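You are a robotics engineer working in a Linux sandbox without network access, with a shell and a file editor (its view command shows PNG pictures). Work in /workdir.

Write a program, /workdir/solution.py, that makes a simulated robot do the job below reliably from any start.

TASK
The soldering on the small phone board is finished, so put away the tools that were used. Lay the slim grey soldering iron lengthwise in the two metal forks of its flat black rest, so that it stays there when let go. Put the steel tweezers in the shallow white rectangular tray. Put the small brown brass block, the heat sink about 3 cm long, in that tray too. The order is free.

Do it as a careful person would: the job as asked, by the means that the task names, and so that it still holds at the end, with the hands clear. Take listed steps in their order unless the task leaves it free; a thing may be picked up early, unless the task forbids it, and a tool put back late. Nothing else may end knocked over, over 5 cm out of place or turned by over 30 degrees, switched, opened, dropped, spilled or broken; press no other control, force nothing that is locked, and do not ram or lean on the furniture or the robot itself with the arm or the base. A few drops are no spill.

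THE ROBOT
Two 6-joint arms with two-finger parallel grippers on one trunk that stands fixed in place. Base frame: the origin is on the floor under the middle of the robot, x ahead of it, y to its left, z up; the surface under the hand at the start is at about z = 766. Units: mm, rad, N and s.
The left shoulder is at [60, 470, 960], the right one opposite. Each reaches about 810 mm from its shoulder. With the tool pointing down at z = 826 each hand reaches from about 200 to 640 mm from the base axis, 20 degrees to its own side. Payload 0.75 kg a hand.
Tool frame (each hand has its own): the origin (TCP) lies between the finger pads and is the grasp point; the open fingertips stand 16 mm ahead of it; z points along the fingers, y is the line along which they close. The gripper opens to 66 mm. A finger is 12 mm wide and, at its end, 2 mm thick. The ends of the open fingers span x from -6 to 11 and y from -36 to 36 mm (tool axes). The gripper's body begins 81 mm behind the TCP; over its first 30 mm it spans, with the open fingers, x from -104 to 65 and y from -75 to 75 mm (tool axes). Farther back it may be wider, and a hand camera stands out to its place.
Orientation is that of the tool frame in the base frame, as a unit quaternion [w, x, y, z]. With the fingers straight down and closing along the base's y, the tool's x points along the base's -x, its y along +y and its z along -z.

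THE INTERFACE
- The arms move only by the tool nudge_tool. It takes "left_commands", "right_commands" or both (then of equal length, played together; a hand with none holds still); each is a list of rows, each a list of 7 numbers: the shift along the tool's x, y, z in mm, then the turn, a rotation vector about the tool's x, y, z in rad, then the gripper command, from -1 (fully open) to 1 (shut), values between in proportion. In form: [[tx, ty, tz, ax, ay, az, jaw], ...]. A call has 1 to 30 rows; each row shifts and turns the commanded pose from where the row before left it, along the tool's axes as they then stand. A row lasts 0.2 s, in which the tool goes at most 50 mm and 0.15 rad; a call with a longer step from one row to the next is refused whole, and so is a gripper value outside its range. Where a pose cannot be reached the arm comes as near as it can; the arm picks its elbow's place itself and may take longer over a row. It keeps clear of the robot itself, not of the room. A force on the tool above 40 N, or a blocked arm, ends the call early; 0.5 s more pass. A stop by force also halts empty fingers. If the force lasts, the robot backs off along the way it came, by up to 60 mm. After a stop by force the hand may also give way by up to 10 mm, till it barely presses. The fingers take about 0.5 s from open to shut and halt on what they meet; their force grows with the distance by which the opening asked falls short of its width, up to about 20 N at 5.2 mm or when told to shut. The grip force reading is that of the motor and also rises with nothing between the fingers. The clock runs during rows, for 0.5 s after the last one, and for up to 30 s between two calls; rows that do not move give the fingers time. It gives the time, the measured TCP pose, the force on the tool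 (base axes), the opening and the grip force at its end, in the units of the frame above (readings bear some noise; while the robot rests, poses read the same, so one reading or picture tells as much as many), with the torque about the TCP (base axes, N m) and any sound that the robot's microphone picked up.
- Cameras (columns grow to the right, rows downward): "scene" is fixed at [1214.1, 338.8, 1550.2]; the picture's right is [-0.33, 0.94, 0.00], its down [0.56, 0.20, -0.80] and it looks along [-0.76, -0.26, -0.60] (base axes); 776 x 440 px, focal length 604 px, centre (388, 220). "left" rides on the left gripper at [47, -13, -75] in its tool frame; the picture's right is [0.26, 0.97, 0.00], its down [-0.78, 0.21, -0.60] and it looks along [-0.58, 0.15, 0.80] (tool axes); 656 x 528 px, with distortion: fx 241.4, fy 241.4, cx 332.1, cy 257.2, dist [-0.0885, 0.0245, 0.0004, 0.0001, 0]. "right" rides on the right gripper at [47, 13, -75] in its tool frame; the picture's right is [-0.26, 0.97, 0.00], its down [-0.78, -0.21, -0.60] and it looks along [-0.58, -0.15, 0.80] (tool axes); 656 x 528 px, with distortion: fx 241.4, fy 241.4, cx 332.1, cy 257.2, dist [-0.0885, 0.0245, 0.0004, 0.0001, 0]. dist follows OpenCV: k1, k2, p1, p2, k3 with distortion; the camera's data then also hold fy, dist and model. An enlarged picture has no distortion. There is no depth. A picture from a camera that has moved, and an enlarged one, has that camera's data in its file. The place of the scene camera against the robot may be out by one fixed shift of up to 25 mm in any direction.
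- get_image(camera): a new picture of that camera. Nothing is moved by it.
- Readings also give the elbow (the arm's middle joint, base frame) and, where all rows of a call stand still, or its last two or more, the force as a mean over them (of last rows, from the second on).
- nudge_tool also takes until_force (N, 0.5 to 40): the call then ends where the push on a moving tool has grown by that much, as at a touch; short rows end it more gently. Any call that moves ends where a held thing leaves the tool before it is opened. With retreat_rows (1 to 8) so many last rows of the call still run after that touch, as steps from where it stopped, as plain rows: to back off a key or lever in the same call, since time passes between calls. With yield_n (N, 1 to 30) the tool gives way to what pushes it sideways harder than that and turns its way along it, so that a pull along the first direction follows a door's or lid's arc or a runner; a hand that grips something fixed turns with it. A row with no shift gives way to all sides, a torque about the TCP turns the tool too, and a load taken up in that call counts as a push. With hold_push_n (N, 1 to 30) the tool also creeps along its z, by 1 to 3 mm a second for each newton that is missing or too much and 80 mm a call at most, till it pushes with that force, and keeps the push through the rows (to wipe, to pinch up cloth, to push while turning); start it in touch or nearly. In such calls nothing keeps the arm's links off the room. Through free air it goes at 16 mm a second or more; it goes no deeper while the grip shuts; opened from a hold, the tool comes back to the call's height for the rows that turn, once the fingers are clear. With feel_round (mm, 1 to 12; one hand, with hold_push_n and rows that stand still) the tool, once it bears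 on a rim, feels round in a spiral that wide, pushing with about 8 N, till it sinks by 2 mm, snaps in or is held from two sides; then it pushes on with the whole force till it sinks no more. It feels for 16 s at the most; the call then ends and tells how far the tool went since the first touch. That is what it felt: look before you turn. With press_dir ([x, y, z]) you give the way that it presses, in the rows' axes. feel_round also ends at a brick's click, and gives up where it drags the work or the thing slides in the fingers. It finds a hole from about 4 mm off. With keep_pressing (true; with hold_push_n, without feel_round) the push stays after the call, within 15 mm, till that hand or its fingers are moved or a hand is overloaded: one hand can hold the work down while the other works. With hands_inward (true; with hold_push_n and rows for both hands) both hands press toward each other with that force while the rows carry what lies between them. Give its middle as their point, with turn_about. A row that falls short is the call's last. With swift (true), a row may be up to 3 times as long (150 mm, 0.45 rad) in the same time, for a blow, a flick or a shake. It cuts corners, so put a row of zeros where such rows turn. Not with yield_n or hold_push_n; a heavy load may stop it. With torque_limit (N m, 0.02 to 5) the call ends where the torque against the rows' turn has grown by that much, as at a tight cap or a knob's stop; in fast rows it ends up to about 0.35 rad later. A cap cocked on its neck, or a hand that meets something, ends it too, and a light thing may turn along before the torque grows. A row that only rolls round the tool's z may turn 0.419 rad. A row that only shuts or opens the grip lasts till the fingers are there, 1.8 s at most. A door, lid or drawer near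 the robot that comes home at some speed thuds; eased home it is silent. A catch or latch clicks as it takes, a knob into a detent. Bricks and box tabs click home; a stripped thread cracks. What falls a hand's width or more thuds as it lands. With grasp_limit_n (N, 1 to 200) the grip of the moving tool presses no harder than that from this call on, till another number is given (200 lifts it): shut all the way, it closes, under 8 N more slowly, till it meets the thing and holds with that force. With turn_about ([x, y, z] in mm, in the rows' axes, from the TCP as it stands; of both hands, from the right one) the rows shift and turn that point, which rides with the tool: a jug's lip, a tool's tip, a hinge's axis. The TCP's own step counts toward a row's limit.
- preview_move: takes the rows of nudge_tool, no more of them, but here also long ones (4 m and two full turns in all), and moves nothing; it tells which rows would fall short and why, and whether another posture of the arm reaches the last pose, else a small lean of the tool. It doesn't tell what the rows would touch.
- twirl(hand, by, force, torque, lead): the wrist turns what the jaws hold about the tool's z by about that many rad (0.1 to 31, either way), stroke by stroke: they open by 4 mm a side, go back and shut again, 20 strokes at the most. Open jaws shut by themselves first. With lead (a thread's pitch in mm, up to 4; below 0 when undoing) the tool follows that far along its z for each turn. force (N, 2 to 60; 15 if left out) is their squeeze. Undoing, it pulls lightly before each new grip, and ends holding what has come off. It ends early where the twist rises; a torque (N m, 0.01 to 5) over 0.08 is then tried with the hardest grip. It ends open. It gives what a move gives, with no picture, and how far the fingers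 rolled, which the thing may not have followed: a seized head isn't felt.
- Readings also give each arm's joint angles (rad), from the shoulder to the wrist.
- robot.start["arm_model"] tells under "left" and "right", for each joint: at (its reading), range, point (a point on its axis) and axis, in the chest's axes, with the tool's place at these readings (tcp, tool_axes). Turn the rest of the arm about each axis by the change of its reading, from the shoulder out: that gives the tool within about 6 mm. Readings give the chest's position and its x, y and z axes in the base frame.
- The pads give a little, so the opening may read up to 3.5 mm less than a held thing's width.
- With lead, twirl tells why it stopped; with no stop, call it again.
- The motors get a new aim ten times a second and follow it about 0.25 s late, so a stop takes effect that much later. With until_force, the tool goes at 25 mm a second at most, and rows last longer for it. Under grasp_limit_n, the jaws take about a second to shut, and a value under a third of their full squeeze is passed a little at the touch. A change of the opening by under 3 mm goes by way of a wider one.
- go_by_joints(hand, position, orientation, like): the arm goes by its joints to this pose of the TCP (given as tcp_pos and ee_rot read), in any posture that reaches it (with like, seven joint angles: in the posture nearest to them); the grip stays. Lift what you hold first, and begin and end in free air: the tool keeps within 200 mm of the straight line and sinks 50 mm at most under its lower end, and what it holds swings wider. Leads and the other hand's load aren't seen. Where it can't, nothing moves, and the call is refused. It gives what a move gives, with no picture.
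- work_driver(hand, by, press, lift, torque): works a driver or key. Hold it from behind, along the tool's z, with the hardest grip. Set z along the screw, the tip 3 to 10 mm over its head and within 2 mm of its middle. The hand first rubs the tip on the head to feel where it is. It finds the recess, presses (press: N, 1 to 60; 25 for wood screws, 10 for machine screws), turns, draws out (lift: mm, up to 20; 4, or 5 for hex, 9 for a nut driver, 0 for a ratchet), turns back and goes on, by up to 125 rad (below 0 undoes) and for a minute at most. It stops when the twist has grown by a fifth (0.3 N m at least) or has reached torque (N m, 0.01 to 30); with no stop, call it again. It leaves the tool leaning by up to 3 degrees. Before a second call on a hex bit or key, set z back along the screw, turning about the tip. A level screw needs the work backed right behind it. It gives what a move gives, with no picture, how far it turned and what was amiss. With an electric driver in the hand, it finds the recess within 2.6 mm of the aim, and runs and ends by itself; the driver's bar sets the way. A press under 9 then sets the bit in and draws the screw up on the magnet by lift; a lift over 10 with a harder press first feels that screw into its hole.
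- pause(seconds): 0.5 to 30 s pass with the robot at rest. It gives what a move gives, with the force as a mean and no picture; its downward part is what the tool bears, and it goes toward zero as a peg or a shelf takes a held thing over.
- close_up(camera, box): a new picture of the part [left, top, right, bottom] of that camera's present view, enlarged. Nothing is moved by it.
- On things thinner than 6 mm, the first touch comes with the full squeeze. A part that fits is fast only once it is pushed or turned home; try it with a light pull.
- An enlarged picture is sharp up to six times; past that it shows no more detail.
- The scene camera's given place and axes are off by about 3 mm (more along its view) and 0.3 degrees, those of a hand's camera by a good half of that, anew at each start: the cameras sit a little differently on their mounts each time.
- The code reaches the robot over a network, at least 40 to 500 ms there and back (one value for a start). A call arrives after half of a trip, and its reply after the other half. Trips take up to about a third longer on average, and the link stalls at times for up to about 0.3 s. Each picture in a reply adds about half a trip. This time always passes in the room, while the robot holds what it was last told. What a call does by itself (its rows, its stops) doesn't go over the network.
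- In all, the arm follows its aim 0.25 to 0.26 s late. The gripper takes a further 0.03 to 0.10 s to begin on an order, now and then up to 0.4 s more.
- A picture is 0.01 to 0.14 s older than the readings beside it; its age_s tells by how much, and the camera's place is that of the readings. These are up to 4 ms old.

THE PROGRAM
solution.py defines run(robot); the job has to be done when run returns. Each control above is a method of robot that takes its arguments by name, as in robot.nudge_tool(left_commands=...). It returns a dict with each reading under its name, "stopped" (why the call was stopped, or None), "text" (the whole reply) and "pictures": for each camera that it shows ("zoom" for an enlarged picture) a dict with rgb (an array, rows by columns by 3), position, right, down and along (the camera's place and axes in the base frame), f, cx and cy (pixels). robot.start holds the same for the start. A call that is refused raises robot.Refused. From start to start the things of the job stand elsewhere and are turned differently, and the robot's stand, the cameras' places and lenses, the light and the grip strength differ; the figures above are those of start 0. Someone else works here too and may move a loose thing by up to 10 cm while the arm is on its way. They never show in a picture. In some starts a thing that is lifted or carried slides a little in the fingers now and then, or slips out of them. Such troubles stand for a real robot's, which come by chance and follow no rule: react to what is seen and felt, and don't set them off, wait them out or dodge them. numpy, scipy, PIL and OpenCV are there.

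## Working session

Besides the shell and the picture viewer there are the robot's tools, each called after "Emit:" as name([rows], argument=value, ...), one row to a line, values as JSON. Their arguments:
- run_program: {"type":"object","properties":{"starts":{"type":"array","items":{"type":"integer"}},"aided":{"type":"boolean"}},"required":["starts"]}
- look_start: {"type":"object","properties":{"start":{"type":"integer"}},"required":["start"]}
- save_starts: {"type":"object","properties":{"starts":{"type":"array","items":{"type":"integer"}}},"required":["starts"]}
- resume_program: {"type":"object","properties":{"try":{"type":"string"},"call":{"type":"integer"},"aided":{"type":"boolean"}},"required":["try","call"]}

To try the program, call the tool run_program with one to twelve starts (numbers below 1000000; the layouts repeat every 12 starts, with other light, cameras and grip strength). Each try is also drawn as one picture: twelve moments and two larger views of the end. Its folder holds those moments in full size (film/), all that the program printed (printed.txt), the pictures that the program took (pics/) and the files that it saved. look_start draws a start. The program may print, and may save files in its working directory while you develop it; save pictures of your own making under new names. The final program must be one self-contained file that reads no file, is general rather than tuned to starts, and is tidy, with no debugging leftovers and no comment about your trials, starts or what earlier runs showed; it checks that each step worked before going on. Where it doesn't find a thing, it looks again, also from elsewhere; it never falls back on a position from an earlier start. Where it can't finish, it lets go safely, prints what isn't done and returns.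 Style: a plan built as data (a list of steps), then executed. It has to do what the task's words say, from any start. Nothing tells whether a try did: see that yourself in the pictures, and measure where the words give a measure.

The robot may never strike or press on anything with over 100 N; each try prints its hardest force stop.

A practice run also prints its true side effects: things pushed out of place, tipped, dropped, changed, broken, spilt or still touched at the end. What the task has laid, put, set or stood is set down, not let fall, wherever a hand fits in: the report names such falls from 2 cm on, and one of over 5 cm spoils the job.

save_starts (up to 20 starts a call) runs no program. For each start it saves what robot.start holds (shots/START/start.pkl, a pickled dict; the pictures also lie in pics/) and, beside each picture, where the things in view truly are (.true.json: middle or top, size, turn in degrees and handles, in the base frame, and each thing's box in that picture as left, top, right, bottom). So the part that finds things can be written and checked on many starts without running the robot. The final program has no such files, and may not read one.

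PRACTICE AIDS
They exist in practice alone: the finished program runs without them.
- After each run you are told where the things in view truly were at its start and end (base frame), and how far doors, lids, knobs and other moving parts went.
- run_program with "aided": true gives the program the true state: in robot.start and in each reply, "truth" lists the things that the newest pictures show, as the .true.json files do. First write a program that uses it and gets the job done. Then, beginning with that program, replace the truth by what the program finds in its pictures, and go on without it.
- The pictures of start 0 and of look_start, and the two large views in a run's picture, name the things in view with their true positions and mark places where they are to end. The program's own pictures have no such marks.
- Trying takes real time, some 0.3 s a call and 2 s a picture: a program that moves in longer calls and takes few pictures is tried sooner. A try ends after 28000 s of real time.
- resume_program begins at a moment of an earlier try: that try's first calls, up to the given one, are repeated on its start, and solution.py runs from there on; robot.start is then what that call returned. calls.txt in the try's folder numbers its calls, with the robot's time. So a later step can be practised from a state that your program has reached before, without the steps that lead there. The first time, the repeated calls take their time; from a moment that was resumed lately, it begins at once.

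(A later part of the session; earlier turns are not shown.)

Emit:
run_program(starts=[9,5], aided=true)

```text
start 9: the program ran to its end; ended at 5 s after 10 calls; force stops 0; side effects: none; picture: runs/002_start9/film.png
truly, at the start (base frame, mm): soldering iron middle [362.0, -36.0, 776.0], turned -27.0 degrees; iron rest top [446.0, -51.0, 803.0], turned 150.0 degrees; steel tweezers middle [411.0, 148.0, 775.0], turned 173.0 degrees; parts tray top [460.0, 220.0, 770.0], turned -92.0 degrees; brass heat sink middle [600.0, 111.0, 774.0], turned -103.0 degrees; hot air wand middle [382.0, 381.0, 902.0], turned -96.0 degrees; tweezer leaf middle [402.0, 150.0, 775.0], turned to -0.0 degrees (shut 0.0, open 10.0); iron rest middle [457.0, -57.0, 801.0], turned -119.0 degrees; round opening pick middle [445.0, -150.0, 770.0], turned -90.0 degrees; dirty usb cable middle [454.0, -117.0, 771.0]; red test plug middle [381.0, 332.0, 811.0], turned -99.0 degrees; red backing film middle [465.0, -140.0, 770.0], turned -90.0 degrees; sim holder middle [400.0, 74.0, 772.0], turned -83.0 degrees; glue cap middle [334.0, -259.0, 767.0], turned -93.0 degrees; glue tube middle [392.0, -262.0, 775.0], turned -93.0 degrees; cable tag middle [395.0, -245.0, 762.0], turned -90.0 degrees
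truly, at the end (base frame, mm): soldering iron middle [362.0, -36.0, 776.0], turned -27.0 degrees; iron rest top [446.0, -51.0, 803.0], turned 150.0 degrees; steel tweezers middle [411.0, 148.0, 775.0], turned 173.0 degrees; parts tray top [460.0, 220.0, 770.0], turned -92.0 degrees; brass heat sink middle [600.0, 111.0, 774.0], turned -103.0 degrees; hot air wand middle [382.0, 381.0, 902.0], turned -96.0 degrees; tweezer leaf middle [402.0, 150.0, 775.0], turned to -0.0 degrees (shut 0.0, open 10.0); iron rest middle [457.0, -57.0, 801.0], turned -119.0 degrees; round opening pick middle [445.0, -150.0, 770.0], turned -90.0 degrees; dirty usb cable middle [454.0, -117.0, 771.0]; red test plug middle [381.0, 332.0, 811.0], turned -99.0 degrees; red backing film middle [465.0, -140.0, 770.0], turned -90.0 degrees; sim holder middle [400.0, 74.0, 772.0], turned -83.0 degrees; glue cap middle [334.0, -259.0, 767.0], turned -93.0 degrees; glue tube middle [392.0, -262.0, 775.0], turned -93.0 degrees; cable tag middle [395.0, -245.0, 762.0], turned -90.0 degrees
truly, parts that move: tweezer leaf turns from 0 (shut) to 10 (open) degrees: -0 at the start, -0 to -0 on the way, -0 at the end
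ll short': 'row 2 (row 2: the arm is stretched; short by 367.0 mm and 0.0 rad; no clear posture reaches the last pose from here)', 'truth': [{'name': 'soldering iron', 'centre': [362.0, -36.0, 776.0], 'size': [18.0, 191.0, 17.0], 'yaw': -27.0, 'tilt': 26, 'foot_top_z': [759.0, 793.0]}, {'name': 'iron rest', 'top': [446.0, -51.0, 803.0], 'size': [200.0, 22.0], 'yaw': 150.0}, {'name': 'steel tweezers', 'centre': [411.0, 148.0, 775.0], 'size': [12.0, 120.0, 10.0], 'yaw': 173.0, 'tilt': 0, 'foot_top_z': [769.0, 780.0]}, {'name': 'parts tray', 'top': [460.0, 220.0, 770.0], 'size': [110.0, 70.0], 'yaw': -92.0}, {'name': 'brass heat sink', 'centre': [600.0, 111.0, 774.0], 'size': [27.0, 21.0, 9.0], 'yaw': -103.0, 'tilt': 0, 'foot_top_z': [770.0, 779.0]}, {'name': 'hot air wand', 'centre': [382.0, 381.0, 902.0], 'size': [44.0, 260.0, 42.0], 'yaw': -96.0, 'tilt': 47, 'foot_top_z': [792.0, 1013.0]}, {'name': 'tweezer leaf', 'centre': [402.0, 150.0, 775.0], 'moves': 'turns', 'axis': [0.0, 0.0, 1.0], 'pivot': [411.0, 191.0, 774.0], 'now': -0.0, 'shut_open': [0.0, 10.0]}, {'name': 'iron rest', 'centre': [457.0, -57.0, 801.0], 'size': [70.0, 170.0, 43.0], 'yaw': -119.0, 'tilt': 7, 'foot_top_z': [769.0, 833.0]}, {'name': 'round opening pick', 'centre': [445.0, -150.0, 770.0], 'size': [38.0, 43.0, 1.0], 'yaw': -90.0, 'tilt': 0, 'foot_top_z': [770.0, 770.0]}, {'name': 'dirty usb cable', 'centre': [454.0, -117.0, 771.0], 'corners': [[662.0, 20.0, 770.0], [662.0, 20.0, 770.0], [316.0, -227.0, 769.0], [371.0, -295.0, 763.0]], 'top_z': 773.0}, {'name': 'red test plug', 'centre': [381.0, 332.0, 811.0], 'size': [30.0, 14.0, 24.0], 'yaw': -99.0, 'tilt': 5, 'foot_top_z': [797.0, 824.0]}, {'name': 'red backing film', 'centre': [465.0, -140.0, 770.0], 'size': [57.0, 76.0, 0.0], 'yaw': -90.0, 'tilt':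 1, 'foot_top_z': [770.0, 771.0]}, {'name': 'sim holder', 'centre': [400.0, 74.0, 772.0], 'size': [16.0, 14.0, 2.0], 'yaw': -83.0, 'tilt': 0, 'foot_top_z': [771.0, 773.0]}, {'name': 'glue cap', 'centre': [334.0, -259.0, 767.0], 'size': [10.0, 10.0, 34.0], 'yaw': -93.0, 'tilt': 98, 'foot_top_z': [759.0, 774.0]}, {'name': 'glue tube', 'centre': [392.0, -262.0, 775.0], 'size': [38.0, 23.0, 112.0], 'yaw': -93.0, 'tilt': 98, 'foot_top_z': [756.0, 794.0]}, {'name': 'cable tag', 'centre': [395.0, -245.0, 762.0], 'size': [7.0, 13.0, 5.0], 'yaw': -90.0, 'tilt': 0, 'foot_top_z': [760.0, 765.0]}], 'pictures': {}}
taken dict_keys(['stopped', 'text', 'taken', 'truth', 'pictures']) dict_keys(['left'])

start 5: the program ran to its end; ended at 4 s after 10 calls; force stops 0; side effects: none; picture: runs/002_start5/film.png
truly, at the start (base frame, mm): soldering iron middle [364.0, -36.0, 776.0], turned -25.0 degrees; iron rest top [445.0, -53.0, 803.0], turned 148.0 degrees; steel tweezers middle [411.0, 149.0, 775.0], turned 172.0 degrees; parts tray top [460.0, 220.0, 770.0], turned -92.0 degrees; brass heat sink middle [519.0, 127.0, 774.0], turned -51.0 degrees; hot air wand middle [382.0, 381.0, 902.0], turned -96.0 degrees; meter max button middle [458.0, 312.0, 802.0], slid to -0.0 (shut 0.0, open 2.0); meter hold button middle [466.0, 363.0, 798.0], slid to -0.0 (shut 0.0, open 2.0); meter range dial middle [424.0, 343.0, 802.0], turned to -0.0 degrees (shut -120.0, open 120.0); red test plug middle [380.0, 332.0, 811.0], turned -99.0 degrees; multimeter middle [457.0, 336.0, 781.0], turned -99.0 degrees; black test plug middle [371.0, 342.0, 805.0], turned -99.0 degrees; iron temperature knob middle [351.0, 463.0, 849.0], turned to 0.0 degrees (shut -120.0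, open 120.0); rework station middle [470.0, 480.0, 851.0], turned -85.0 degrees; parts tray middle [460.0, 220.0, 774.0], turned -90.0 degrees; needle pick middle [559.0, 398.0, 764.0], turned 96.0 degrees
truly, at the end (base frame, mm): soldering iron middle [364.0, -36.0, 776.0], turned -25.0 degrees; iron rest top [445.0, -53.0, 803.0], turned 148.0 degrees; steel tweezers middle [411.0, 149.0, 775.0], turned 172.0 degrees; parts tray top [460.0, 220.0, 770.0], turned -92.0 degrees; brass heat sink middle [519.0, 127.0, 774.0], turned -51.0 degrees; hot air wand middle [382.0, 381.0, 902.0], turned -96.0 degrees; meter max button middle [458.0, 312.0, 802.0], slid to -0.0 (shut 0.0, open 2.0); meter hold button middle [466.0, 363.0, 798.0], slid to -0.0 (shut 0.0, open 2.0); meter range dial middle [424.0, 343.0, 802.0], turned to -0.0 degrees (shut -120.0, open 120.0); red test plug middle [380.0, 332.0, 811.0], turned -99.0 degrees; multimeter middle [457.0, 336.0, 781.0], turned -99.0 degrees; black test plug middle [371.0, 342.0, 805.0], turned -99.0 degrees; iron temperature knob middle [351.0, 463.0, 849.0], turned to 0.0 degrees (shut -120.0, open 120.0); rework station middle [470.0, 480.0, 851.0], turned -85.0 degrees; parts tray middle [460.0, 220.0, 774.0], turned -90.0 degrees; needle pick middle [559.0, 398.0, 764.0], turned 96.0 degrees
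truly, parts that move: meter max button slides from 0 (shut) to 2 (open) mm: -0 at the start, -0 to -0 on the way, -0 at the end; meter hold button slides from 0 (shut) to 2 (open) mm: -0 at the start, -0 to -0 on the way, -0 at the end; meter range dial turns from -120 (shut) to 120 (open) degrees: -0 at the start, -0 to -0 on the way, -0 at the end; iron temperature knob turns from -120 (shut) to 120 (open) degrees: 0 at the start, 0 to 0 on the way, 0 at the end
ches the last pose from here)', 'truth': [{'name': 'soldering iron', 'centre': [364.0, -36.0, 776.0], 'size': [18.0, 191.0, 17.0], 'yaw': -25.0, 'tilt': 15, 'foot_top_z': [760.0, 792.0]}, {'name': 'iron rest', 'top': [445.0, -53.0, 803.0], 'size': [200.0, 22.0], 'yaw': 148.0}, {'name': 'steel tweezers', 'centre': [411.0, 149.0, 775.0], 'size': [12.0, 120.0, 10.0], 'yaw': 172.0, 'tilt': 0, 'foot_top_z': [769.0, 780.0]}, {'name': 'parts tray', 'top': [460.0, 220.0, 770.0], 'size': [110.0, 70.0], 'yaw': -92.0}, {'name': 'brass heat sink', 'centre': [519.0, 127.0, 774.0], 'size': [27.0, 21.0, 9.0], 'yaw': -51.0, 'tilt': 0, 'foot_top_z': [770.0, 779.0]}, {'name': 'hot air wand', 'centre': [382.0, 381.0, 902.0], 'size': [44.0, 260.0, 42.0], 'yaw': -96.0, 'tilt': 47, 'foot_top_z': [792.0, 1013.0]}, {'name': 'meter max button', 'centre': [458.0, 312.0, 802.0], 'moves': 'slides', 'axis': [0.0, -0.09, -1.0], 'now': -0.0, 'shut_open': [0.0, 2.0]}, {'name': 'meter hold button', 'centre': [466.0, 363.0, 798.0], 'moves': 'slides', 'axis': [0.0, -0.09, -1.0], 'now': -0.0, 'shut_open': [0.0, 2.0]}, {'name': 'meter range dial', 'centre': [424.0, 343.0, 802.0], 'handles': [[424.0, 344.0, 805.0]], 'moves': 'turns', 'axis': [0.0, 0.09, 1.0], 'pivot': [424.0, 343.0, 798.0], 'now': -0.0, 'shut_open': [-120.0, 120.0]}, {'name': 'red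 test plug', 'centre': [380.0, 332.0, 811.0], 'size': [30.0, 14.0, 24.0], 'yaw': -99.0, 'tilt': 5, 'foot_top_z': [797.0, 824.0]}, {'name': 'multimeter', 'centre': [457.0, 336.0, 781.0], 'size': [87.0, 192.0, 33.0], 'yaw': -99.0, 'tilt': 5, 'foot_top_z': [759.0, 803.0]}, {'name': 'black test plug', 'centre': [371.0, 342.0, 805.0], 'size': [13.0, 30.0, 14.0], 'yaw': -99.0, 'tilt': 5, 'foot_top_z': [797.0, 813.0]}, {'name': 'iron temperature knob', 'centre': [351.0, 463.0, 849.0], 'handles': [[350.0, 462.0, 849.0]], 'moves': 'turns', 'axis': [1.0, 0.08, 0.0], 'pivot': [360.0, 463.0, 849.0], 'now': 0.0, 'shut_open': [-120.0, 120.0]}, {'name': 'rework station', 'centre': [470.0, 480.0, 851.0], 'size': [254.0, 261.0, 183.0], 'yaw': -85.0, 'tilt': 0, 'foot_top_z': [760.0, 943.0]}, {'name': 'parts tray', 'centre': [460.0, 220.0, 774.0], 'size': [120.0, 80.0, 12.0], 'yaw': -90.0, 'tilt': 2, 'foot_top_z': [766.0, 783.0]}, {'name': 'needle pick', 'centre': [559.0, 398.0, 764.0], 'size': [8.0, 102.0, 8.0], 'yaw': 96.0, 'tilt': 0, 'foot_top_z': [760.0, 768.0]}], 'pictures': {}}
taken dict_keys(['stopped', 'text', 'taken', 'truth', 'pictures']) dict_keys(['left'])
```

```bash
cd /workdir; ls -R runs/002_start9; cut -c1-700 runs/002_start9/printed.txt; cat runs/002_start9/calls.txt
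```

```text
runs/002_start9:
calls.txt
film
film.png
pics
printed.txt
solution.py
zooms.pkl

runs/002_start9/film:
00_0s.png
01_0s.png
02_0s.png
03_0s.png
04_0s.png
05_0s.png
06_5s.png
07_5s.png
08_5s.png
09_5s.png
10_5s.png
11_5s.png

runs/002_start9/pics:
000_left.json
000_left.png
000_right.json
000_right.png
000_scene.json
000_scene.png
001_zoom.json
001_zoom.png
002_zoom.json
002_zoom.png
003_zoom.json
003_zoom.png
004_zoom.json
004_zoom.png
005_zoom.json
005_zoom.png
006_zoom.json
006_zoom.png
007_zoom.json
007_zoom.png
010_left.json
010_left.png
['Refused', 'start']
[{'name': 'soldering iron', 'centre': [362.0, -36.0, 776.0], 'size': [18.0, 191.0, 17.0], 'yaw': -27.0, 'tilt': 26, 'foot_top_z': [759.0, 793.0]}, {'name': 'iron rest', 'top': [446.0, -51.0, 803.0], 'size': [200.0, 22.0], 'yaw': 150.0}, {'name': 'steel tweezers', 'centre': [411.0, 148.0, 775.0], 'size': [12.0, 120.0, 10.0], 'yaw': 173.0, 'tilt': 0, 'foot_top_z': [769.0, 780.0]}, {'name': 'parts tray', 'top': [460.0, 220.0, 770.0], 'size': [110.0, 70.0], 'yaw': -92.0}, {'name': 'brass heat sink', 'centre': [600.0, 111.0, 774.0], 'size': [27.0, 21.0, 9.0], 'yaw': -103.0, 'tilt': 0, 'foot_top_z': [770.0, 779.0]}, {'name': 'hot air wand', 'centre': [382.0, 381.0, 902.0], 'size': [44.0, 260.0, 42
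soldering iron 4.27 times; it has an f, cx and cy of its own {'position': array([ 783.2, -422.2, 1275.8]), 'right': array([0.753, 0.658, 0.   ]), 'down': array([ 0.3554, -0.4068, -0.8416]), 'along': array([-0.5537,  0.6337, -0.5401]), 'f': 2582.1, 'cx': 605.9, 'cy': -170.9, 'age_s': 0.025, 'rgb': (440, 776, 3)} dict_keys(['stopped', 'text', '4.27 times; it has an f, cx and cy of its own', 'truth', 'pictures'])
iron rest 4.31 times; it has an f, cx and cy of its own {'position': array([ 783.2, -422.2, 1275.8]), 'right': array([0.753, 0.658, 0.   ]), 'down': array([ 0.3554, -0.4068, -0.8416]), 'along': array([-0.5537,  0.6337, -0.5401]), 'f': 2605.8, 'cx': 426.8, 'cy': -267.2, 'age_s': 0.034, 'rgb': (440, 776, 3)} dict_keys(['stopped', 'text', '4.31 times; it has an f, cx and cy of its own', 'truth', 'pictures'])
steel tweezers 5.95 times; it has an f, cx and cy of its own {'position': array([ 783.2, -422.2, 1275.8]), 'right': array([0.753, 0.658, 0.   ]), 'down': array([ 0.3554, -0.4068, -0.8416]), 'along': array([-0.5537,  0.6337, -0.5401]), 'f': 3594.0, 'cx': -16.3, 'cy': -23.8, 'age_s': 0.046, 'rgb': (440, 776, 3)} dict_keys(['stopped', 'text', '5.95 times; it has an f, cx and cy of its own', 'truth', 'pictures'])
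parts tray 5.97 times; it has an f, cx and cy of its own {'position': array([ 783.2, -422.2, 1275.8]), 'right': array([0.753, 0.658, 0.   ]), 'down': array([ 0.3554, -0.4068, -0.8416]), 'along': array([-0.5537,  0.6337, -0.5401]), 'f': 3608.1, 'cx': -364.1, 'cy': 14.1, 'age_s': 0.044, 'rgb': (440, 776, 3)} dict_keys(['stopped', 'text', '5.97 times; it has an f, cx and cy of its own', 'truth', 'pictures'])
brass heat sink 5.95 times; it has an f, cx and cy of its own {'position': array([ 783.2, -422.2, 1275.8]), 'right': array([0.753, 0.658, 0.   ]), 'down': array([ 0.3554, -0.4068, -0.8416]), 'along': array([-0.5537,  0.6337, -0.5401]), 'f': 3594.0, 'cx': -688.2, 'cy': -487.6, 'age_s': 0.033, 'rgb': (440, 776, 3)} dict_keys(['stopped', 'text', '5.95 times; it has an f, cx and cy of its own', 'truth', 'pictures'])
{'position': array([ 783.2, -422.2, 1275.8]), 'right': array([0.753, 0.658, 0.   ]), 'down': array([ 0.3554, -0.4068, -0.8416]), 'along': array([-0.5537,  0.6337, -0.5401]), 'f': 2659.6, 'cx': 555.2, 'cy': 88.0, 'age_s': 0.032, 'rgb': (440, 776, 3)}
{'position': array([ 285.4, -108.1, 1116.5]), 'right': array([ 0.2536,  0.9673, -0.0117]), 'down': array([ 0.7818, -0.1978,  0.5913]), 'along': array([ 0.5696, -0.1591, -0.8063]), 'f': 478.6, 'cx': 288.5, 'cy': 333.9, 'age_s': 0.028, 'rgb': (527, 656, 3)}
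clock: 3.9
left_tcp_pos: [317.8, 156.8, 1049.1]
left_ee_rot: [-0.003, 0.001, 1.0, 0.005]
left_ft_force: [-3.4, 3.9, -3.0]
left_mean force: [-3.26, 4.0, -3.93]
left_ft_torque: [-0.27, -0.21, -0.01]
left_opening: 65.9
left_grasp_force: 0.0
left_joint angles: [0.883, 0.166, 0.0, 1.396, -0.002, 1.592, 0.881]
left_elbow: [129.1, 387.1, 1246.0]
right_tcp_pos: [332.8, -121.1, 1040.0]
right_ee_rot: [-0.004, -0.001, 1.0, -0.004]
right_ft_force: [2.5, 4.3, 2.0]
right_mean force: [2.25, 3.81, 2.72]
right_ft_torque: [-0.21, 0.06, -0.02]
right_opening: 65.9
right_grasp_force: 0.0
right_joint angles: [0.906, 0.3, 0.0, 1.234, 0.002, 1.621, 0.904]
right_elbow: [150.0, -355.1, 1228.9]
right joints allow a turn about the tool's z of: [2.094, -3.84]
chest position: [-0.1, -0.1, 960.1]
chest axes: [[1.0, 0.0, 0.0], [0.0, 1.0, 0.0], [0.0, 0.0, 1.0]] dict_keys(['stopped', 'text', 'clock', 'left_tcp_pos', 'left_ee_rot', 'left_ft_force', 'left_mean force', 'left_ft_torque', 'left_opening', 'left_grasp_force', 'left_joint angles', 'left_elbow', 'right_tcp_pos', 'right_ee_rot', 'right_ft_force', 'right_mean force', 'right_ft_torque', 'right_opening', 'right_grasp_force', 'right_joint angles', 'right_elbow', "right joints allow a turn about the tool's z of", 'chest position', 'chest axes', 'truth', 'pictures']) dict_keys([])
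{'stopped': None, 'text': 'right hand would fall short: row 2 (row 2: the arm is stretched; short by 367.0 mm and 0.0 rad; no clear posture reaches the last pose from here)', 'right hand would fall short': 'row 2 (row 2: the arm is stretched; short by 367.0 mm and 0.0 rad; no clear posture reaches the last pose from here)', 'truth': [{'name': 'soldering iron', 'centre': [362.0, -36.0, 776.0], 'size': [18.0, 191.0, 17.0], 'yaw': -27.0, 'tilt': 26, 'foot_top_z': [759.0, 793.0]}, {'name': 'iron rest', 'top': [446.0, -51.0, 803.0], 'size': [200.0, 22.0], 'yaw': 150.0}, {'name': 'steel tweezers', 'centre': [411.0, 148.0, 775.0], 'size': [12.0, 120.0, 10.0], 'yaw': 173.0, 'tilt': 0, 'foot_top_z': 
taken dict_keys(['stopped', 'text', 'taken', 'truth', 'pictures']) dict_keys(['left'])
1 0.2 s close_up
2 0.6 s close_up
3 1.1 s close_up
4 1.5 s close_up
5 1.9 s close_up
6 2.3 s close_up
7 2.7 s close_up
8 3.9 s nudge_tool
9 4.2 s preview_move
10 4.5 s get_image
```

```bash
cd /workdir; cat > dev/m.py <<'E'
import sys,cv2,numpy as np
# usage: m.py out cols scale files...
out,cols,sc=sys.argv[1],int(sys.argv[2]),float(sys.argv[3])
ims=[cv2.imread(f) for f in sys.argv[4:]]
ims=[cv2.resize(i,None,fx=sc,fy=sc,interpolation=cv2.INTER_AREA if sc<1 else cv2.INTER_CUBIC) for i in ims]
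H=max(i.shape[0] for i in ims);W=max(i.shape[1] for i in ims)
rows=(len(ims)+cols-1)//cols
M=np.zeros((rows*H,cols*W,3),np.uint8)
for k,(i,f) in enumerate(zip(ims,sys.argv[4:])):
    cv2.putText(i,f.split('/')[-1][:-4],(4,14),0,.5,(0,0,255),1)
    M[k//cols*H:k//cols*H+i.shape[0],k%cols*W:k%cols*W+i.shape[1]]=i
cv2.imwrite('view/'+out+'.png',M)
E
python3 dev/m.py a 2 1 runs/002_start9/pics/00[1-4]_zoom.png runs/002_start5/pics/00[13]_zoom.png
```

```text
(no output)
```

View /workdir/view/a.png

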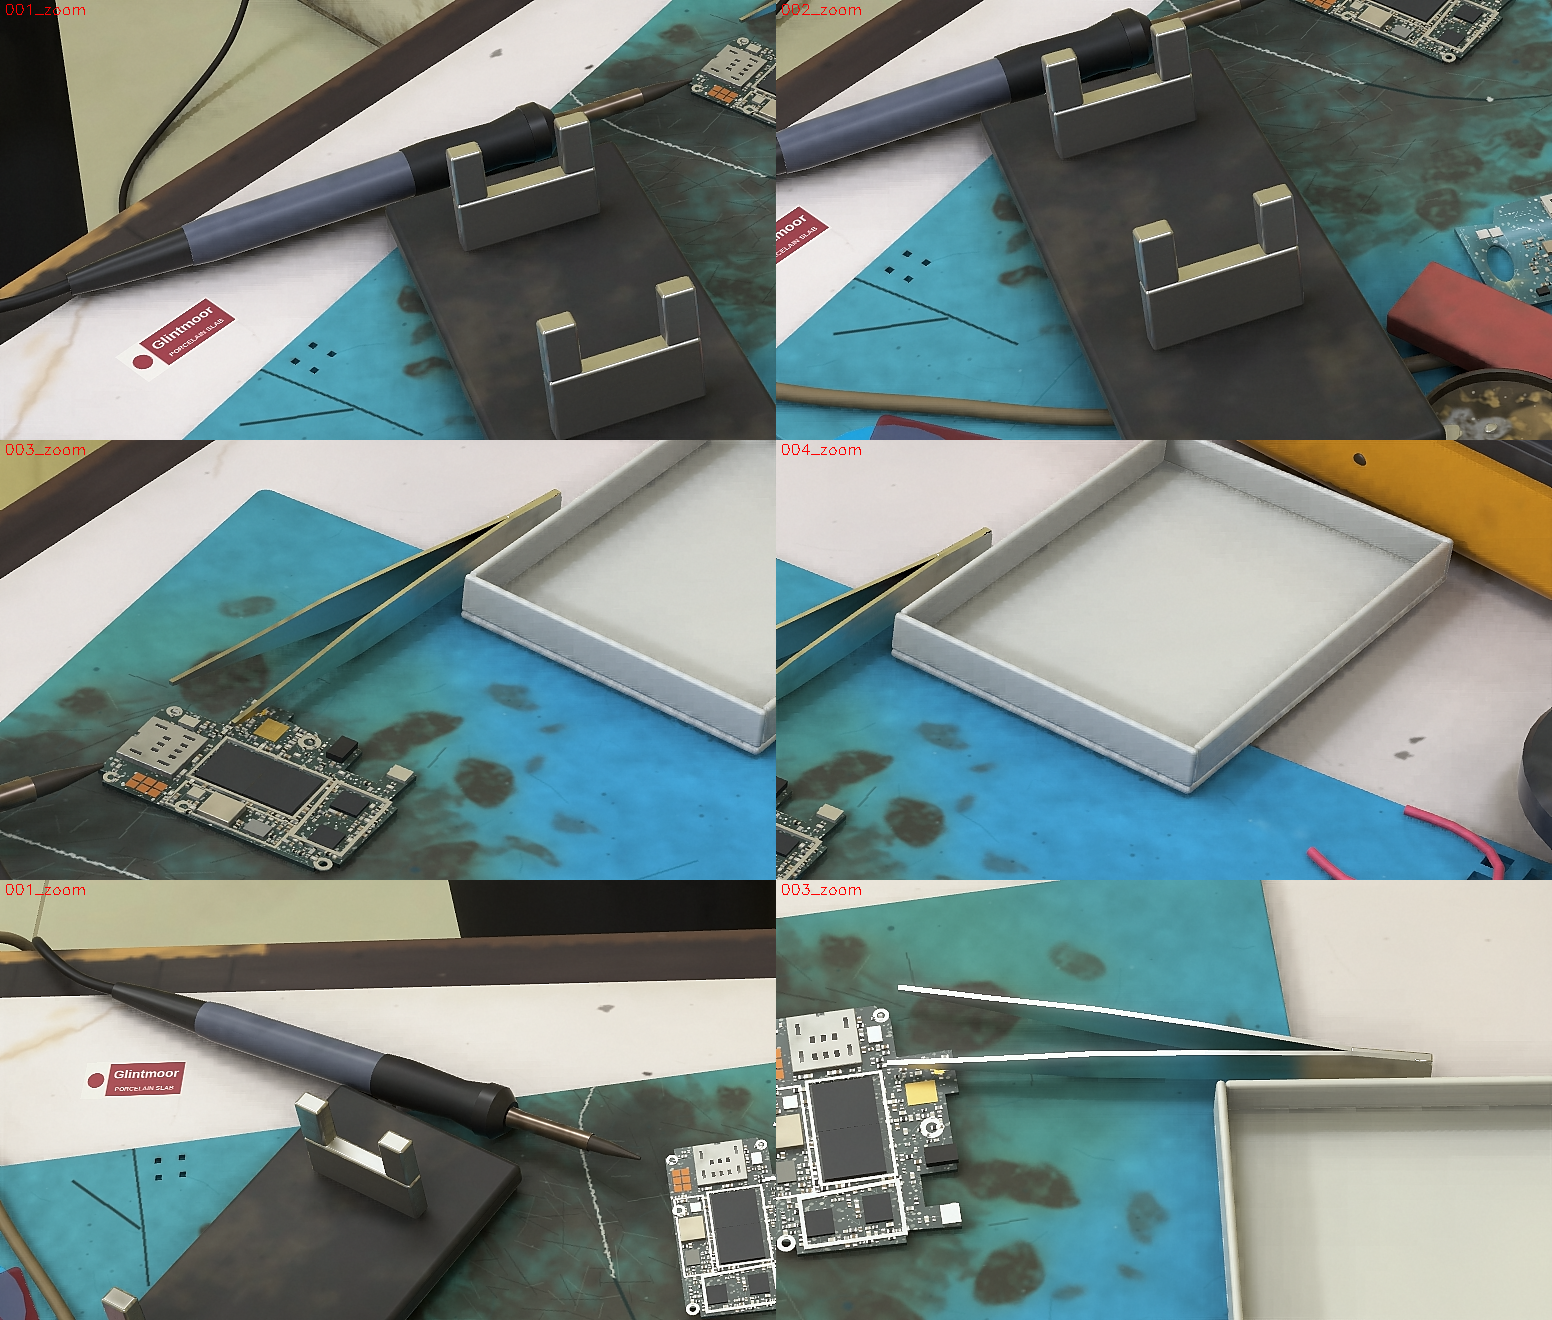

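```bash
cd /workdir; cat > solution.py <<'E'
import numpy as np, pickle
from scipy.spatial.transform import Rotation as Rot
def proj(p,X):
    d=np.array(X,float)-p['position']
    return np.stack([p['cx']+p['f']*(d@p['right'])/(d@p['along']),p['cy']+p['f']*(d@p['down'])/(d@p['along'])],-1)
def qm(q): return Rot.from_quat([q[1],q[2],q[3],q[0]]).as_matrix()
def down(psi,tilt=0): return Rot.from_euler('z',psi,degrees=True).as_matrix()@Rot.from_euler('y',-tilt,degrees=True).as_matrix()@np.diag([-1.,1,-1])
def run(robot):
    s=robot.start
    log=[('start',s)]
    T={(t['name'],'top' in t):t for t in s['truth']}
    cmd={h:[np.array(s[h+'_tcp_pos']),qm(s[h+'_ee_rot'])] for h in('left','right')}
    f=open('out.txt','w')
    def move(h,p,R,jaw=-1,step=25,extra=0,**kw):
        p0,R0=cmd[h]; p=np.array(p,float)
        rv=Rot.from_matrix(R0.T@R).as_rotvec()
        n=int(max(1,np.ceil(np.linalg.norm(p-p0)/step),np.ceil(np.linalg.norm(rv)/.12)))
        rows=[]
        for i in range(n):
            Ri=R0@Rot.from_rotvec(rv*i/n).as_matrix()
            rows.append([*map(float,Ri.T@(p-p0)/n),*map(float,rv/n),jaw])
        rows+=[[0,0,0,0,0,0,jaw]]*extra
        r=robot.nudge_tool(**{h+'_commands':rows},**kw)
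        cmd[h]=[p,R]
        print(h,r['clock'],'cmd',p.round(1),'err',(r[h+'_tcp_pos']-p).round(1),'rot',np.degrees(Rot.from_matrix(qm(r[h+'_ee_rot'])@R.T).as_rotvec()).round(1),'F',r[h+'_ft_force'],r[h+'_opening'],r['stopped'],file=f)
        log.append(('move',h,p,R,r))
        return r
    def pic(h): log.append(('pic',h,robot.get_image(camera=h)))
    p=s['pictures']['scene']
    tray=np.array(T['parts tray',True]['top']); o=tray-[460,220,770]
    U=proj(p,np.array([[x,y,770] for x in(310,650) for y in(-170,290)])+o)
    lo=np.maximum(U.min(0),0);hi=np.minimum(U.max(0),[776,440])
    w,hh=776/3,440/3
    for x in np.linspace(lo[0],hi[0]-w,int(np.ceil((hi[0]-lo[0])/w))):
        for y in np.linspace(lo[1],hi[1]-hh,int(np.ceil((hi[1]-lo[1])/hh))):
            log.append(('tile',robot.close_up(camera='scene',box=[float(x),float(y),float(x+w),float(y+hh)])))
    t=T['soldering iron',False]; a=t['yaw']+90; c=np.array(t['centre'])-25*np.array([np.cos(np.radians(a)),np.sin(np.radians(a)),0])
    for z in(130,80,50):
        move('right',c+[0,0,z],down(a)); pic('right')
    for i in range(2): move('right',c+[0,0,50],down(a))
    for d in ([1,0,0],[2,0,0],[3,0,0],[4,0,0],[6,0,0],[8,0,0],[6,0,0],[4,0,0],[2,0,0],[0,0,0],[0,2,0],[0,4,0],[0,6,0],[0,8,0],[0,8,2],[0,8,4],[0,8,6],[0,8,8],[0,8,12],[0,8,16],[0,8,12],[0,8,8],[0,8,4]):
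        move('right',c+[0,0,50]+d,down(a))
    pic('right')
    move('right',c+[0,0,60],down(a),0,extra=2); pic('right')
    move('right',c+[0,0,60],down(a),1,extra=2); pic('right')
    move('right',c+[0,0,120],down(a))
    t=T['iron rest',True]; c=np.array(t['top'])
    for z in(90,50):
        move('right',c+[0,0,z],down(t['yaw']-180)); pic('right')
    move('right',[330,-230,980],down(0)); pic('right')
    t=T['steel tweezers',False]; a=t['yaw']-270; c=np.array(t['centre'])
    for z in(130,80,50):
        move('left',c+[0,0,z],down(a)); pic('left')
    move('left',c+[0,0,60],down(a),0,extra=2); pic('left')
    move('left',c+[0,0,60],down(a),1,extra=2); pic('left')
    move('left',tray+[0,0,60],down(-60)); pic('left')
    move('left',tray+[0,0,60],down(-120)); pic('left')
    t=T['brass heat sink',False]; c=np.array(t['centre'])
    for z in(100,55):
        move('left',c+[0,0,z],down(-35,25)); pic('left')
    move('left',[350,200,980],down(0)); pic('left')
    pickle.dump(log,open('log.pkl','wb'))
E
```

```text
(no output)
```

Emit:
run_program(starts=[0,5], aided=true)

```text
start 0: the program ran to its end; ended at 81 s after 67 calls; force stops 0; side effects: none; picture: runs/003_start0/film.png
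truly, at the start (base frame, mm): soldering iron middle [362.0, -36.0, 776.0], turned -27.0 degrees; iron rest top [446.0, -51.0, 803.0], turned 150.0 degrees; steel tweezers middle [411.0, 149.0, 775.0], turned 173.0 degrees; parts tray top [460.0, 220.0, 770.0], turned -92.0 degrees; brass heat sink middle [596.0, 89.0, 774.0], turned -32.0 degrees; iron rest middle [457.0, -57.0, 801.0], turned -119.0 degrees; dirty usb cable middle [454.0, -117.0, 771.0]; round opening pick middle [445.0, -150.0, 770.0], turned -90.0 degrees; red backing film middle [465.0, -140.0, 770.0], turned -90.0 degrees; sim holder middle [400.0, 74.0, 772.0], turned -83.0 degrees; shield can middle [424.0, 66.0, 772.0], turned -83.0 degrees; brown usb-c plug middle [495.0, -168.0, 769.0], turned -76.0 degrees; black usb-c plug middle [411.0, -238.0, 763.0], turned -86.0 degrees; cable tag middle [395.0, -245.0, 762.0], turned -90.0 degrees; glue cap middle [334.0, -259.0, 767.0], turned -93.0 degrees; glue tube middle [392.0, -262.0, 775.0], turned -93.0 degrees
truly, at the end (base frame, mm): soldering iron middle [362.0, -36.0, 776.0], turned -27.0 degrees; iron rest top [446.0, -51.0, 803.0], turned 150.0 degrees; steel tweezers middle [411.0, 149.0, 775.0], turned 173.0 degrees; parts tray top [460.0, 220.0, 770.0], turned -92.0 degrees; brass heat sink middle [596.0, 89.0, 774.0], turned -32.0 degrees; hot air wand middle [382.0, 381.0, 902.0], turned -96.0 degrees; red test plug middle [380.0, 332.0, 811.0], turned -99.0 degrees; tweezer leaf middle [402.0, 151.0, 775.0], turned to -0.0 degrees (shut 0.0, open 10.0); glue cap middle [334.0, -259.0, 767.0], turned -93.0 degrees; glue tube middle [392.0, -262.0, 775.0], turned -93.0 degrees; black test plug middle [371.0, 342.0, 805.0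], turned -99.0 degrees; cable tag middle [395.0, -245.0, 762.0], turned -90.0 degrees; black usb-c plug middle [411.0, -238.0, 763.0], turned -86.0 degrees; parts tray middle [460.0, 220.0, 774.0], turned -90.0 degrees; gold usb-c plug middle [388.0, -297.0, 763.0], turned -96.0 degrees; meter max button middle [458.0, 312.0, 802.0], slid to -0.0 (shut 0.0, open 2.0)
truly, parts that move: tweezer leaf turns from 0 (shut) to 10 (open) degrees: -0 at the start, -0 to -0 on the way, -0 at the end; meter range dial turns from -120 (shut) to 120 (open) degrees: -0 at the start, -0 to -0 on the way, -0 at the end; meter max button slides from 0 (shut) to 2 (open) mm: -0 at the start, -0 to -0 on the way, -0 at the end

start 5: the program ran to its end; ended at 68 s after 67 calls; force stops 0; side effects: none; picture: runs/003_start5/film.png
truly, at the start (base frame, mm): soldering iron middle [364.0, -36.0, 776.0], turned -25.0 degrees; iron rest top [445.0, -53.0, 803.0], turned 148.0 degrees; steel tweezers middle [411.0, 149.0, 775.0], turned 172.0 degrees; parts tray top [460.0, 220.0, 770.0], turned -92.0 degrees; brass heat sink middle [519.0, 127.0, 774.0], turned -51.0 degrees; hot air wand middle [382.0, 381.0, 902.0], turned -96.0 degrees; meter max button middle [458.0, 312.0, 802.0], slid to -0.0 (shut 0.0, open 2.0); meter hold button middle [466.0, 363.0, 798.0], slid to -0.0 (shut 0.0, open 2.0); meter range dial middle [424.0, 343.0, 802.0], turned to -0.0 degrees (shut -120.0, open 120.0); red test plug middle [380.0, 332.0, 811.0], turned -99.0 degrees; multimeter middle [457.0, 336.0, 781.0], turned -99.0 degrees; black test plug middle [371.0, 342.0, 805.0], turned -99.0 degrees; iron temperature knob middle [351.0, 463.0, 849.0], turned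 to 0.0 degrees (shut -120.0, open 120.0); rework station middle [470.0, 480.0, 851.0], turned -85.0 degrees; parts tray middle [460.0, 220.0, 774.0], turned -90.0 degrees; needle pick middle [559.0, 398.0, 764.0], turned 96.0 degrees
truly, at the end (base frame, mm): soldering iron middle [364.0, -36.0, 776.0], turned -26.0 degrees; iron rest top [445.0, -53.0, 803.0], turned 148.0 degrees; steel tweezers middle [411.0, 149.0, 775.0], turned 172.0 degrees; parts tray top [460.0, 220.0, 770.0], turned -92.0 degrees; brass heat sink middle [519.0, 127.0, 774.0], turned -51.0 degrees; hot air wand middle [378.0, 385.0, 902.0], turned -98.0 degrees; red test plug middle [380.0, 332.0, 811.0], turned -99.0 degrees; tweezer leaf middle [402.0, 151.0, 775.0], turned to -0.0 degrees (shut 0.0, open 10.0); glue cap middle [334.0, -259.0, 767.0], turned -93.0 degrees; black test plug middle [371.0, 342.0, 805.0], turned -99.0 degrees; glue tube middle [392.0, -262.0, 775.0], turned -93.0 degrees; cable tag middle [395.0, -245.0, 762.0], turned -90.0 degrees; meter max button middle [458.0, 312.0, 802.0], slid to -0.0 (shut 0.0, open 2.0); parts tray middle [460.0, 220.0, 774.0], turned -90.0 degrees; black usb-c plug middle [411.0, -238.0, 763.0], turned -86.0 degrees; meter range dial middle [424.0, 343.0, 802.0], turned to -0.0 degrees (shut -120.0, open 120.0)
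truly, parts that move: meter max button slides from 0 (shut) to 2 (open) mm: -0 at the start, -0 to -0 on the way, -0 at the end; meter hold button slides from 0 (shut) to 2 (open) mm: -0 at the start, -0 to -0 on the way, -0 at the end; meter range dial turns from -120 (shut) to 120 (open) degrees: -0 at the start, -0 to -0 on the way, -0 at the end; iron temperature knob turns from -120 (shut) to 120 (open) degrees: 0 at the start, 0 to 0 on the way, 0 at the end; tweezer leaf turns from 0 (shut) to 10 (open) degrees: -0 at the start, -0 to -0 on the way, -0 at the end
```

```bash
cd /workdir; ls runs; cat runs/003_start0/out.txt; ls runs/003_start0/pics/*.png | xargs -n1 basename | tr '\n' ' '
```

```text
002_start5
002_start9
003_start0
003_start5
right 5.1 cmd [350.7 -58.3 906. ] err [ 1.1 -0.8  8.4] rot [ 0.6 -0.6 -0.1] F [-1.9, -2.3, 3.9] 65.9 None
right 7.0 cmd [350.7 -58.3 856. ] err [ 1.9  0.6 11.3] rot [ 0.8 -0.7 -0.1] F [3.5, 3.7, 5.1] 65.9 None
right 8.8 cmd [350.7 -58.3 826. ] err [ 2.6  1.9 10.5] rot [ 0.8 -0.7 -0.1] F [3.0, 4.4, 5.6] 65.9 None
right 10.5 cmd [350.7 -58.3 826. ] err [2.3 1.5 9.4] rot [ 0.7 -0.7 -0.1] F [1.8, 0.8, 5.9] 65.9 None
right 11.6 cmd [350.7 -58.3 826. ] err [2.2 1.3 8.9] rot [ 0.7 -0.7 -0.1] F [0.8, -0.2, 5.7] 65.9 None
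right 12.6 cmd [351.7 -58.3 826. ] err [1.1 1.3 8.3] rot [ 0.6 -0.6 -0.1] F [-3.0, -4.5, 5.1] 65.9 None
right 13.7 cmd [352.7 -58.3 826. ] err [-0.1  1.   7. ] rot [ 0.6 -0.5 -0.1] F [-6.0, -7.7, 3.4] 65.9 None
right 14.8 cmd [353.7 -58.3 826. ] err [-0.7  0.6  5.8] rot [ 0.5 -0.4  0. ] F [-12.0, -15.4, 1.6] 65.9 None
right 15.9 cmd [354.7 -58.3 826. ] err [-0.9  0.2  5.6] rot [ 0.4 -0.3 -0.1] F [-10.8, -16.0, 1.2] 65.9 None
right 16.9 cmd [356.7 -58.3 826. ] err [-1.  -0.1  5.1] rot [ 0.4 -0.3 -0.1] F [-13.0, -16.8, 1.2] 65.9 None
right 18.0 cmd [358.7 -58.3 826. ] err [-1.3 -0.3  5.1] rot [ 0.4 -0.3 -0.1] F [-13.5, -17.9, 0.8] 65.9 None
right 19.1 cmd [356.7 -58.3 826. ] err [1.1 0.2 4.9] rot [ 0.4 -0.3 -0.1] F [-4.0, -5.8, 2.3] 65.9 None
right 20.1 cmd [354.7 -58.3 826. ] err [2.1 0.8 5. ] rot [ 0.4 -0.3 -0.1] F [-1.6, -3.9, 3.0] 65.9 None
right 21.2 cmd [352.7 -58.3 826. ] err [3.3 1.1 4.1] rot [ 0.4 -0.3 -0.1] F [5.9, 7.5, 3.7] 65.9 None
right 22.3 cmd [350.7 -58.3 826. ] err [2.1 0.8 2.2] rot [ 0.1 -0.2 -0.1] F [7.1, 9.1, 2.8] 65.9 None
right 23.4 cmd [350.7 -56.3 826. ] err [ 0.8 -0.3  1.7] rot [ 0.2 -0.  -0.1] F [-3.0, -6.1, 1.0] 65.9 None
right 24.4 cmd [350.7 -54.3 826. ] err [ 0.1 -1.5  2.4] rot [ 0.2 -0.  -0.1] F [-11.4, -16.7, -0.8] 65.9 None
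right 25.5 cmd [350.7 -52.3 826. ] err [ 0.3 -1.3  4.5] rot [ 0.3 -0.2 -0.1] F [-12.4, -18.0, 0.6] 65.9 None
right 26.6 cmd [350.7 -50.3 826. ] err [ 1.1 -0.8  5. ] rot [ 0.4 -0.3 -0.1] F [-12.8, -19.6, 0.1] 65.9 None
right 27.8 cmd [350.7 -50.3 828. ] err [ 0.9 -0.8  3.2] rot [ 0.3 -0.2 -0.1] F [-12.5, -17.6, 0.1] 65.9 None
right 28.9 cmd [350.7 -50.3 830. ] err [ 0.6 -1.1  1.3] rot [ 0.2 -0.1 -0.1] F [-10.4, -15.3, -1.4] 65.9 None
right 29.9 cmd [350.7 -50.3 832. ] err [ 0.3 -1.4 -0.3] rot [ 0.   0.  -0.1] F [-10.9, -15.4, -1.1] 65.9 None
right 31.0 cmd [350.7 -50.3 834. ] err [ 0.1 -1.5 -2. ] rot [-0.1  0.1 -0.1] F [-8.5, -11.6, -2.1] 65.9 None
right 32.1 cmd [350.7 -50.3 838. ] err [-0.3 -2.3 -4.7] rot [-0.4  0.3 -0.1] F [-8.5, -13.3, -4.1] 65.9 None
right 33.1 cmd [350.7 -50.3 842. ] err [-1.2 -2.9 -7.9] rot [-0.7  0.4 -0.1] F [-7.2, -9.6, -4.8] 65.9 None
right 34.2 cmd [350.7 -50.3 838. ] err [-1.  -2.5 -3.5] rot [-0.6  0.5 -0.1] F [-3.1, -6.5, -0.5] 65.9 None
right 35.3 cmd [350.7 -50.3 834. ] err [ 0.2 -1.2  0.3] rot [-0.2  0.1 -0.1] F [-3.7, -5.8, 1.4] 65.9 None
right 36.4 cmd [350.7 -50.3 830. ] err [1.1 0.3 4.6] rot [ 0.2 -0.1 -0.1] F [-4.7, -6.1, 2.3] 65.9 None
right 38.4 cmd [350.7 -58.3 836. ] err [-1.6  0.4 -9. ] rot [-0.9  0.6 -0.1] F [11.8, 18.9, -2.5] 33.1 None
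right 40.6 cmd [350.7 -58.3 836. ] err [-1.1 -0.1 -9. ] rot [-0.9  0.6  0. ] F [9.6, 14.8, -2.6] 0.0 None
right 42.7 cmd [350.7 -58.3 896. ] err [ -2.5  -2.5 -18. ] rot [-1.7  1.1 -0.1] F [-0.4, -1.7, -9.3] 65.9 None
right 46.4 cmd [446. -51. 893.] err [-1.9  0.9  5.5] rot [ 0.5 -0.4  0.5] F [-22.7, -24.9, -4.6] 65.9 None
right 48.3 cmd [446. -51. 853.] err [ 1.   3.9 10.4] rot [ 1.  -0.7  0.1] F [5.0, 5.2, 6.0] 65.9 None
right 51.8 cmd [ 330. -230.  980.] err [ 2.8  4.6 -3.4] rot [-0.2  0.3 -0.1] F [12.4, 12.0, 0.5] 65.9 None
left 56.4 cmd [411. 149. 905.] err [-3.   0.1  4. ] rot [0.1 0.1 0.1] F [-11.7, 8.7, -0.5] 65.9 None
left 58.3 cmd [411. 149. 855.] err [ 1.8 -1.7  9.2] rot [-0.4 -0.5 -0.1] F [2.7, -3.5, 6.0] 65.9 None
left 60.1 cmd [411. 149. 825.] err [ 2.7 -2.1  8.9] rot [-0.5 -0.6 -0.1] F [4.4, -3.7, 5.7] 65.9 None
left 62.2 cmd [411. 149. 835.] err [ 0.  -0.2 -2.1] rot [ 0.1  0.1 -0.1] F [4.9, -3.5, -1.3] 33.1 None
left 64.4 cmd [411. 149. 835.] err [-0.9  0.8 -2. ] rot [ 0.4  0.5 -0.1] F [-2.3, 2.0, -1.6] 0.0 None
left 67.1 cmd [460. 220. 830.] err [-2.2 -0.5 -4.1] rot [ 0.3  0.8 -0.7] F [9.1, -6.8, -0.4] 65.5 None
left 70.3 cmd [460. 220. 830.] err [-1.  -0.9 -4.1] rot [-0.   0.5  0.1] F [11.1, -8.0, -0.4] 65.5 None
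left 74.3 cmd [596.  89. 874.] err [-0.8  2.   2.1] rot [-0.1  0.4 -0.2] F [-26.6, 20.0, -1.2] 65.5 None
left 76.1 cmd [596.  89. 829.] err [1.3 0.1 9.7] rot [-0.3 -0.1 -0.2] F [7.0, -4.1, 5.2] 65.5 None
left 80.2 cmd [350. 200. 980.] err [ 5.5 -1.9 -5.7] rot [0.6 0.3 0. ] F [14.4, -11.1, 0.6] 65.5 None
000_left.png 000_right.png 000_scene.png 001_zoom.png 002_zoom.png 003_zoom.png 004_zoom.png 007_right.png 009_right.png 011_right.png 042_right.png 045_right.png 047_right.png 051_right.png 053_right.png 056_right.png 058_left.png 061_left.png 063_left.png 066_left.png 068_left.png 070_left.png 073_left.png 076_left.png 078_left.png 081_left.png 
```

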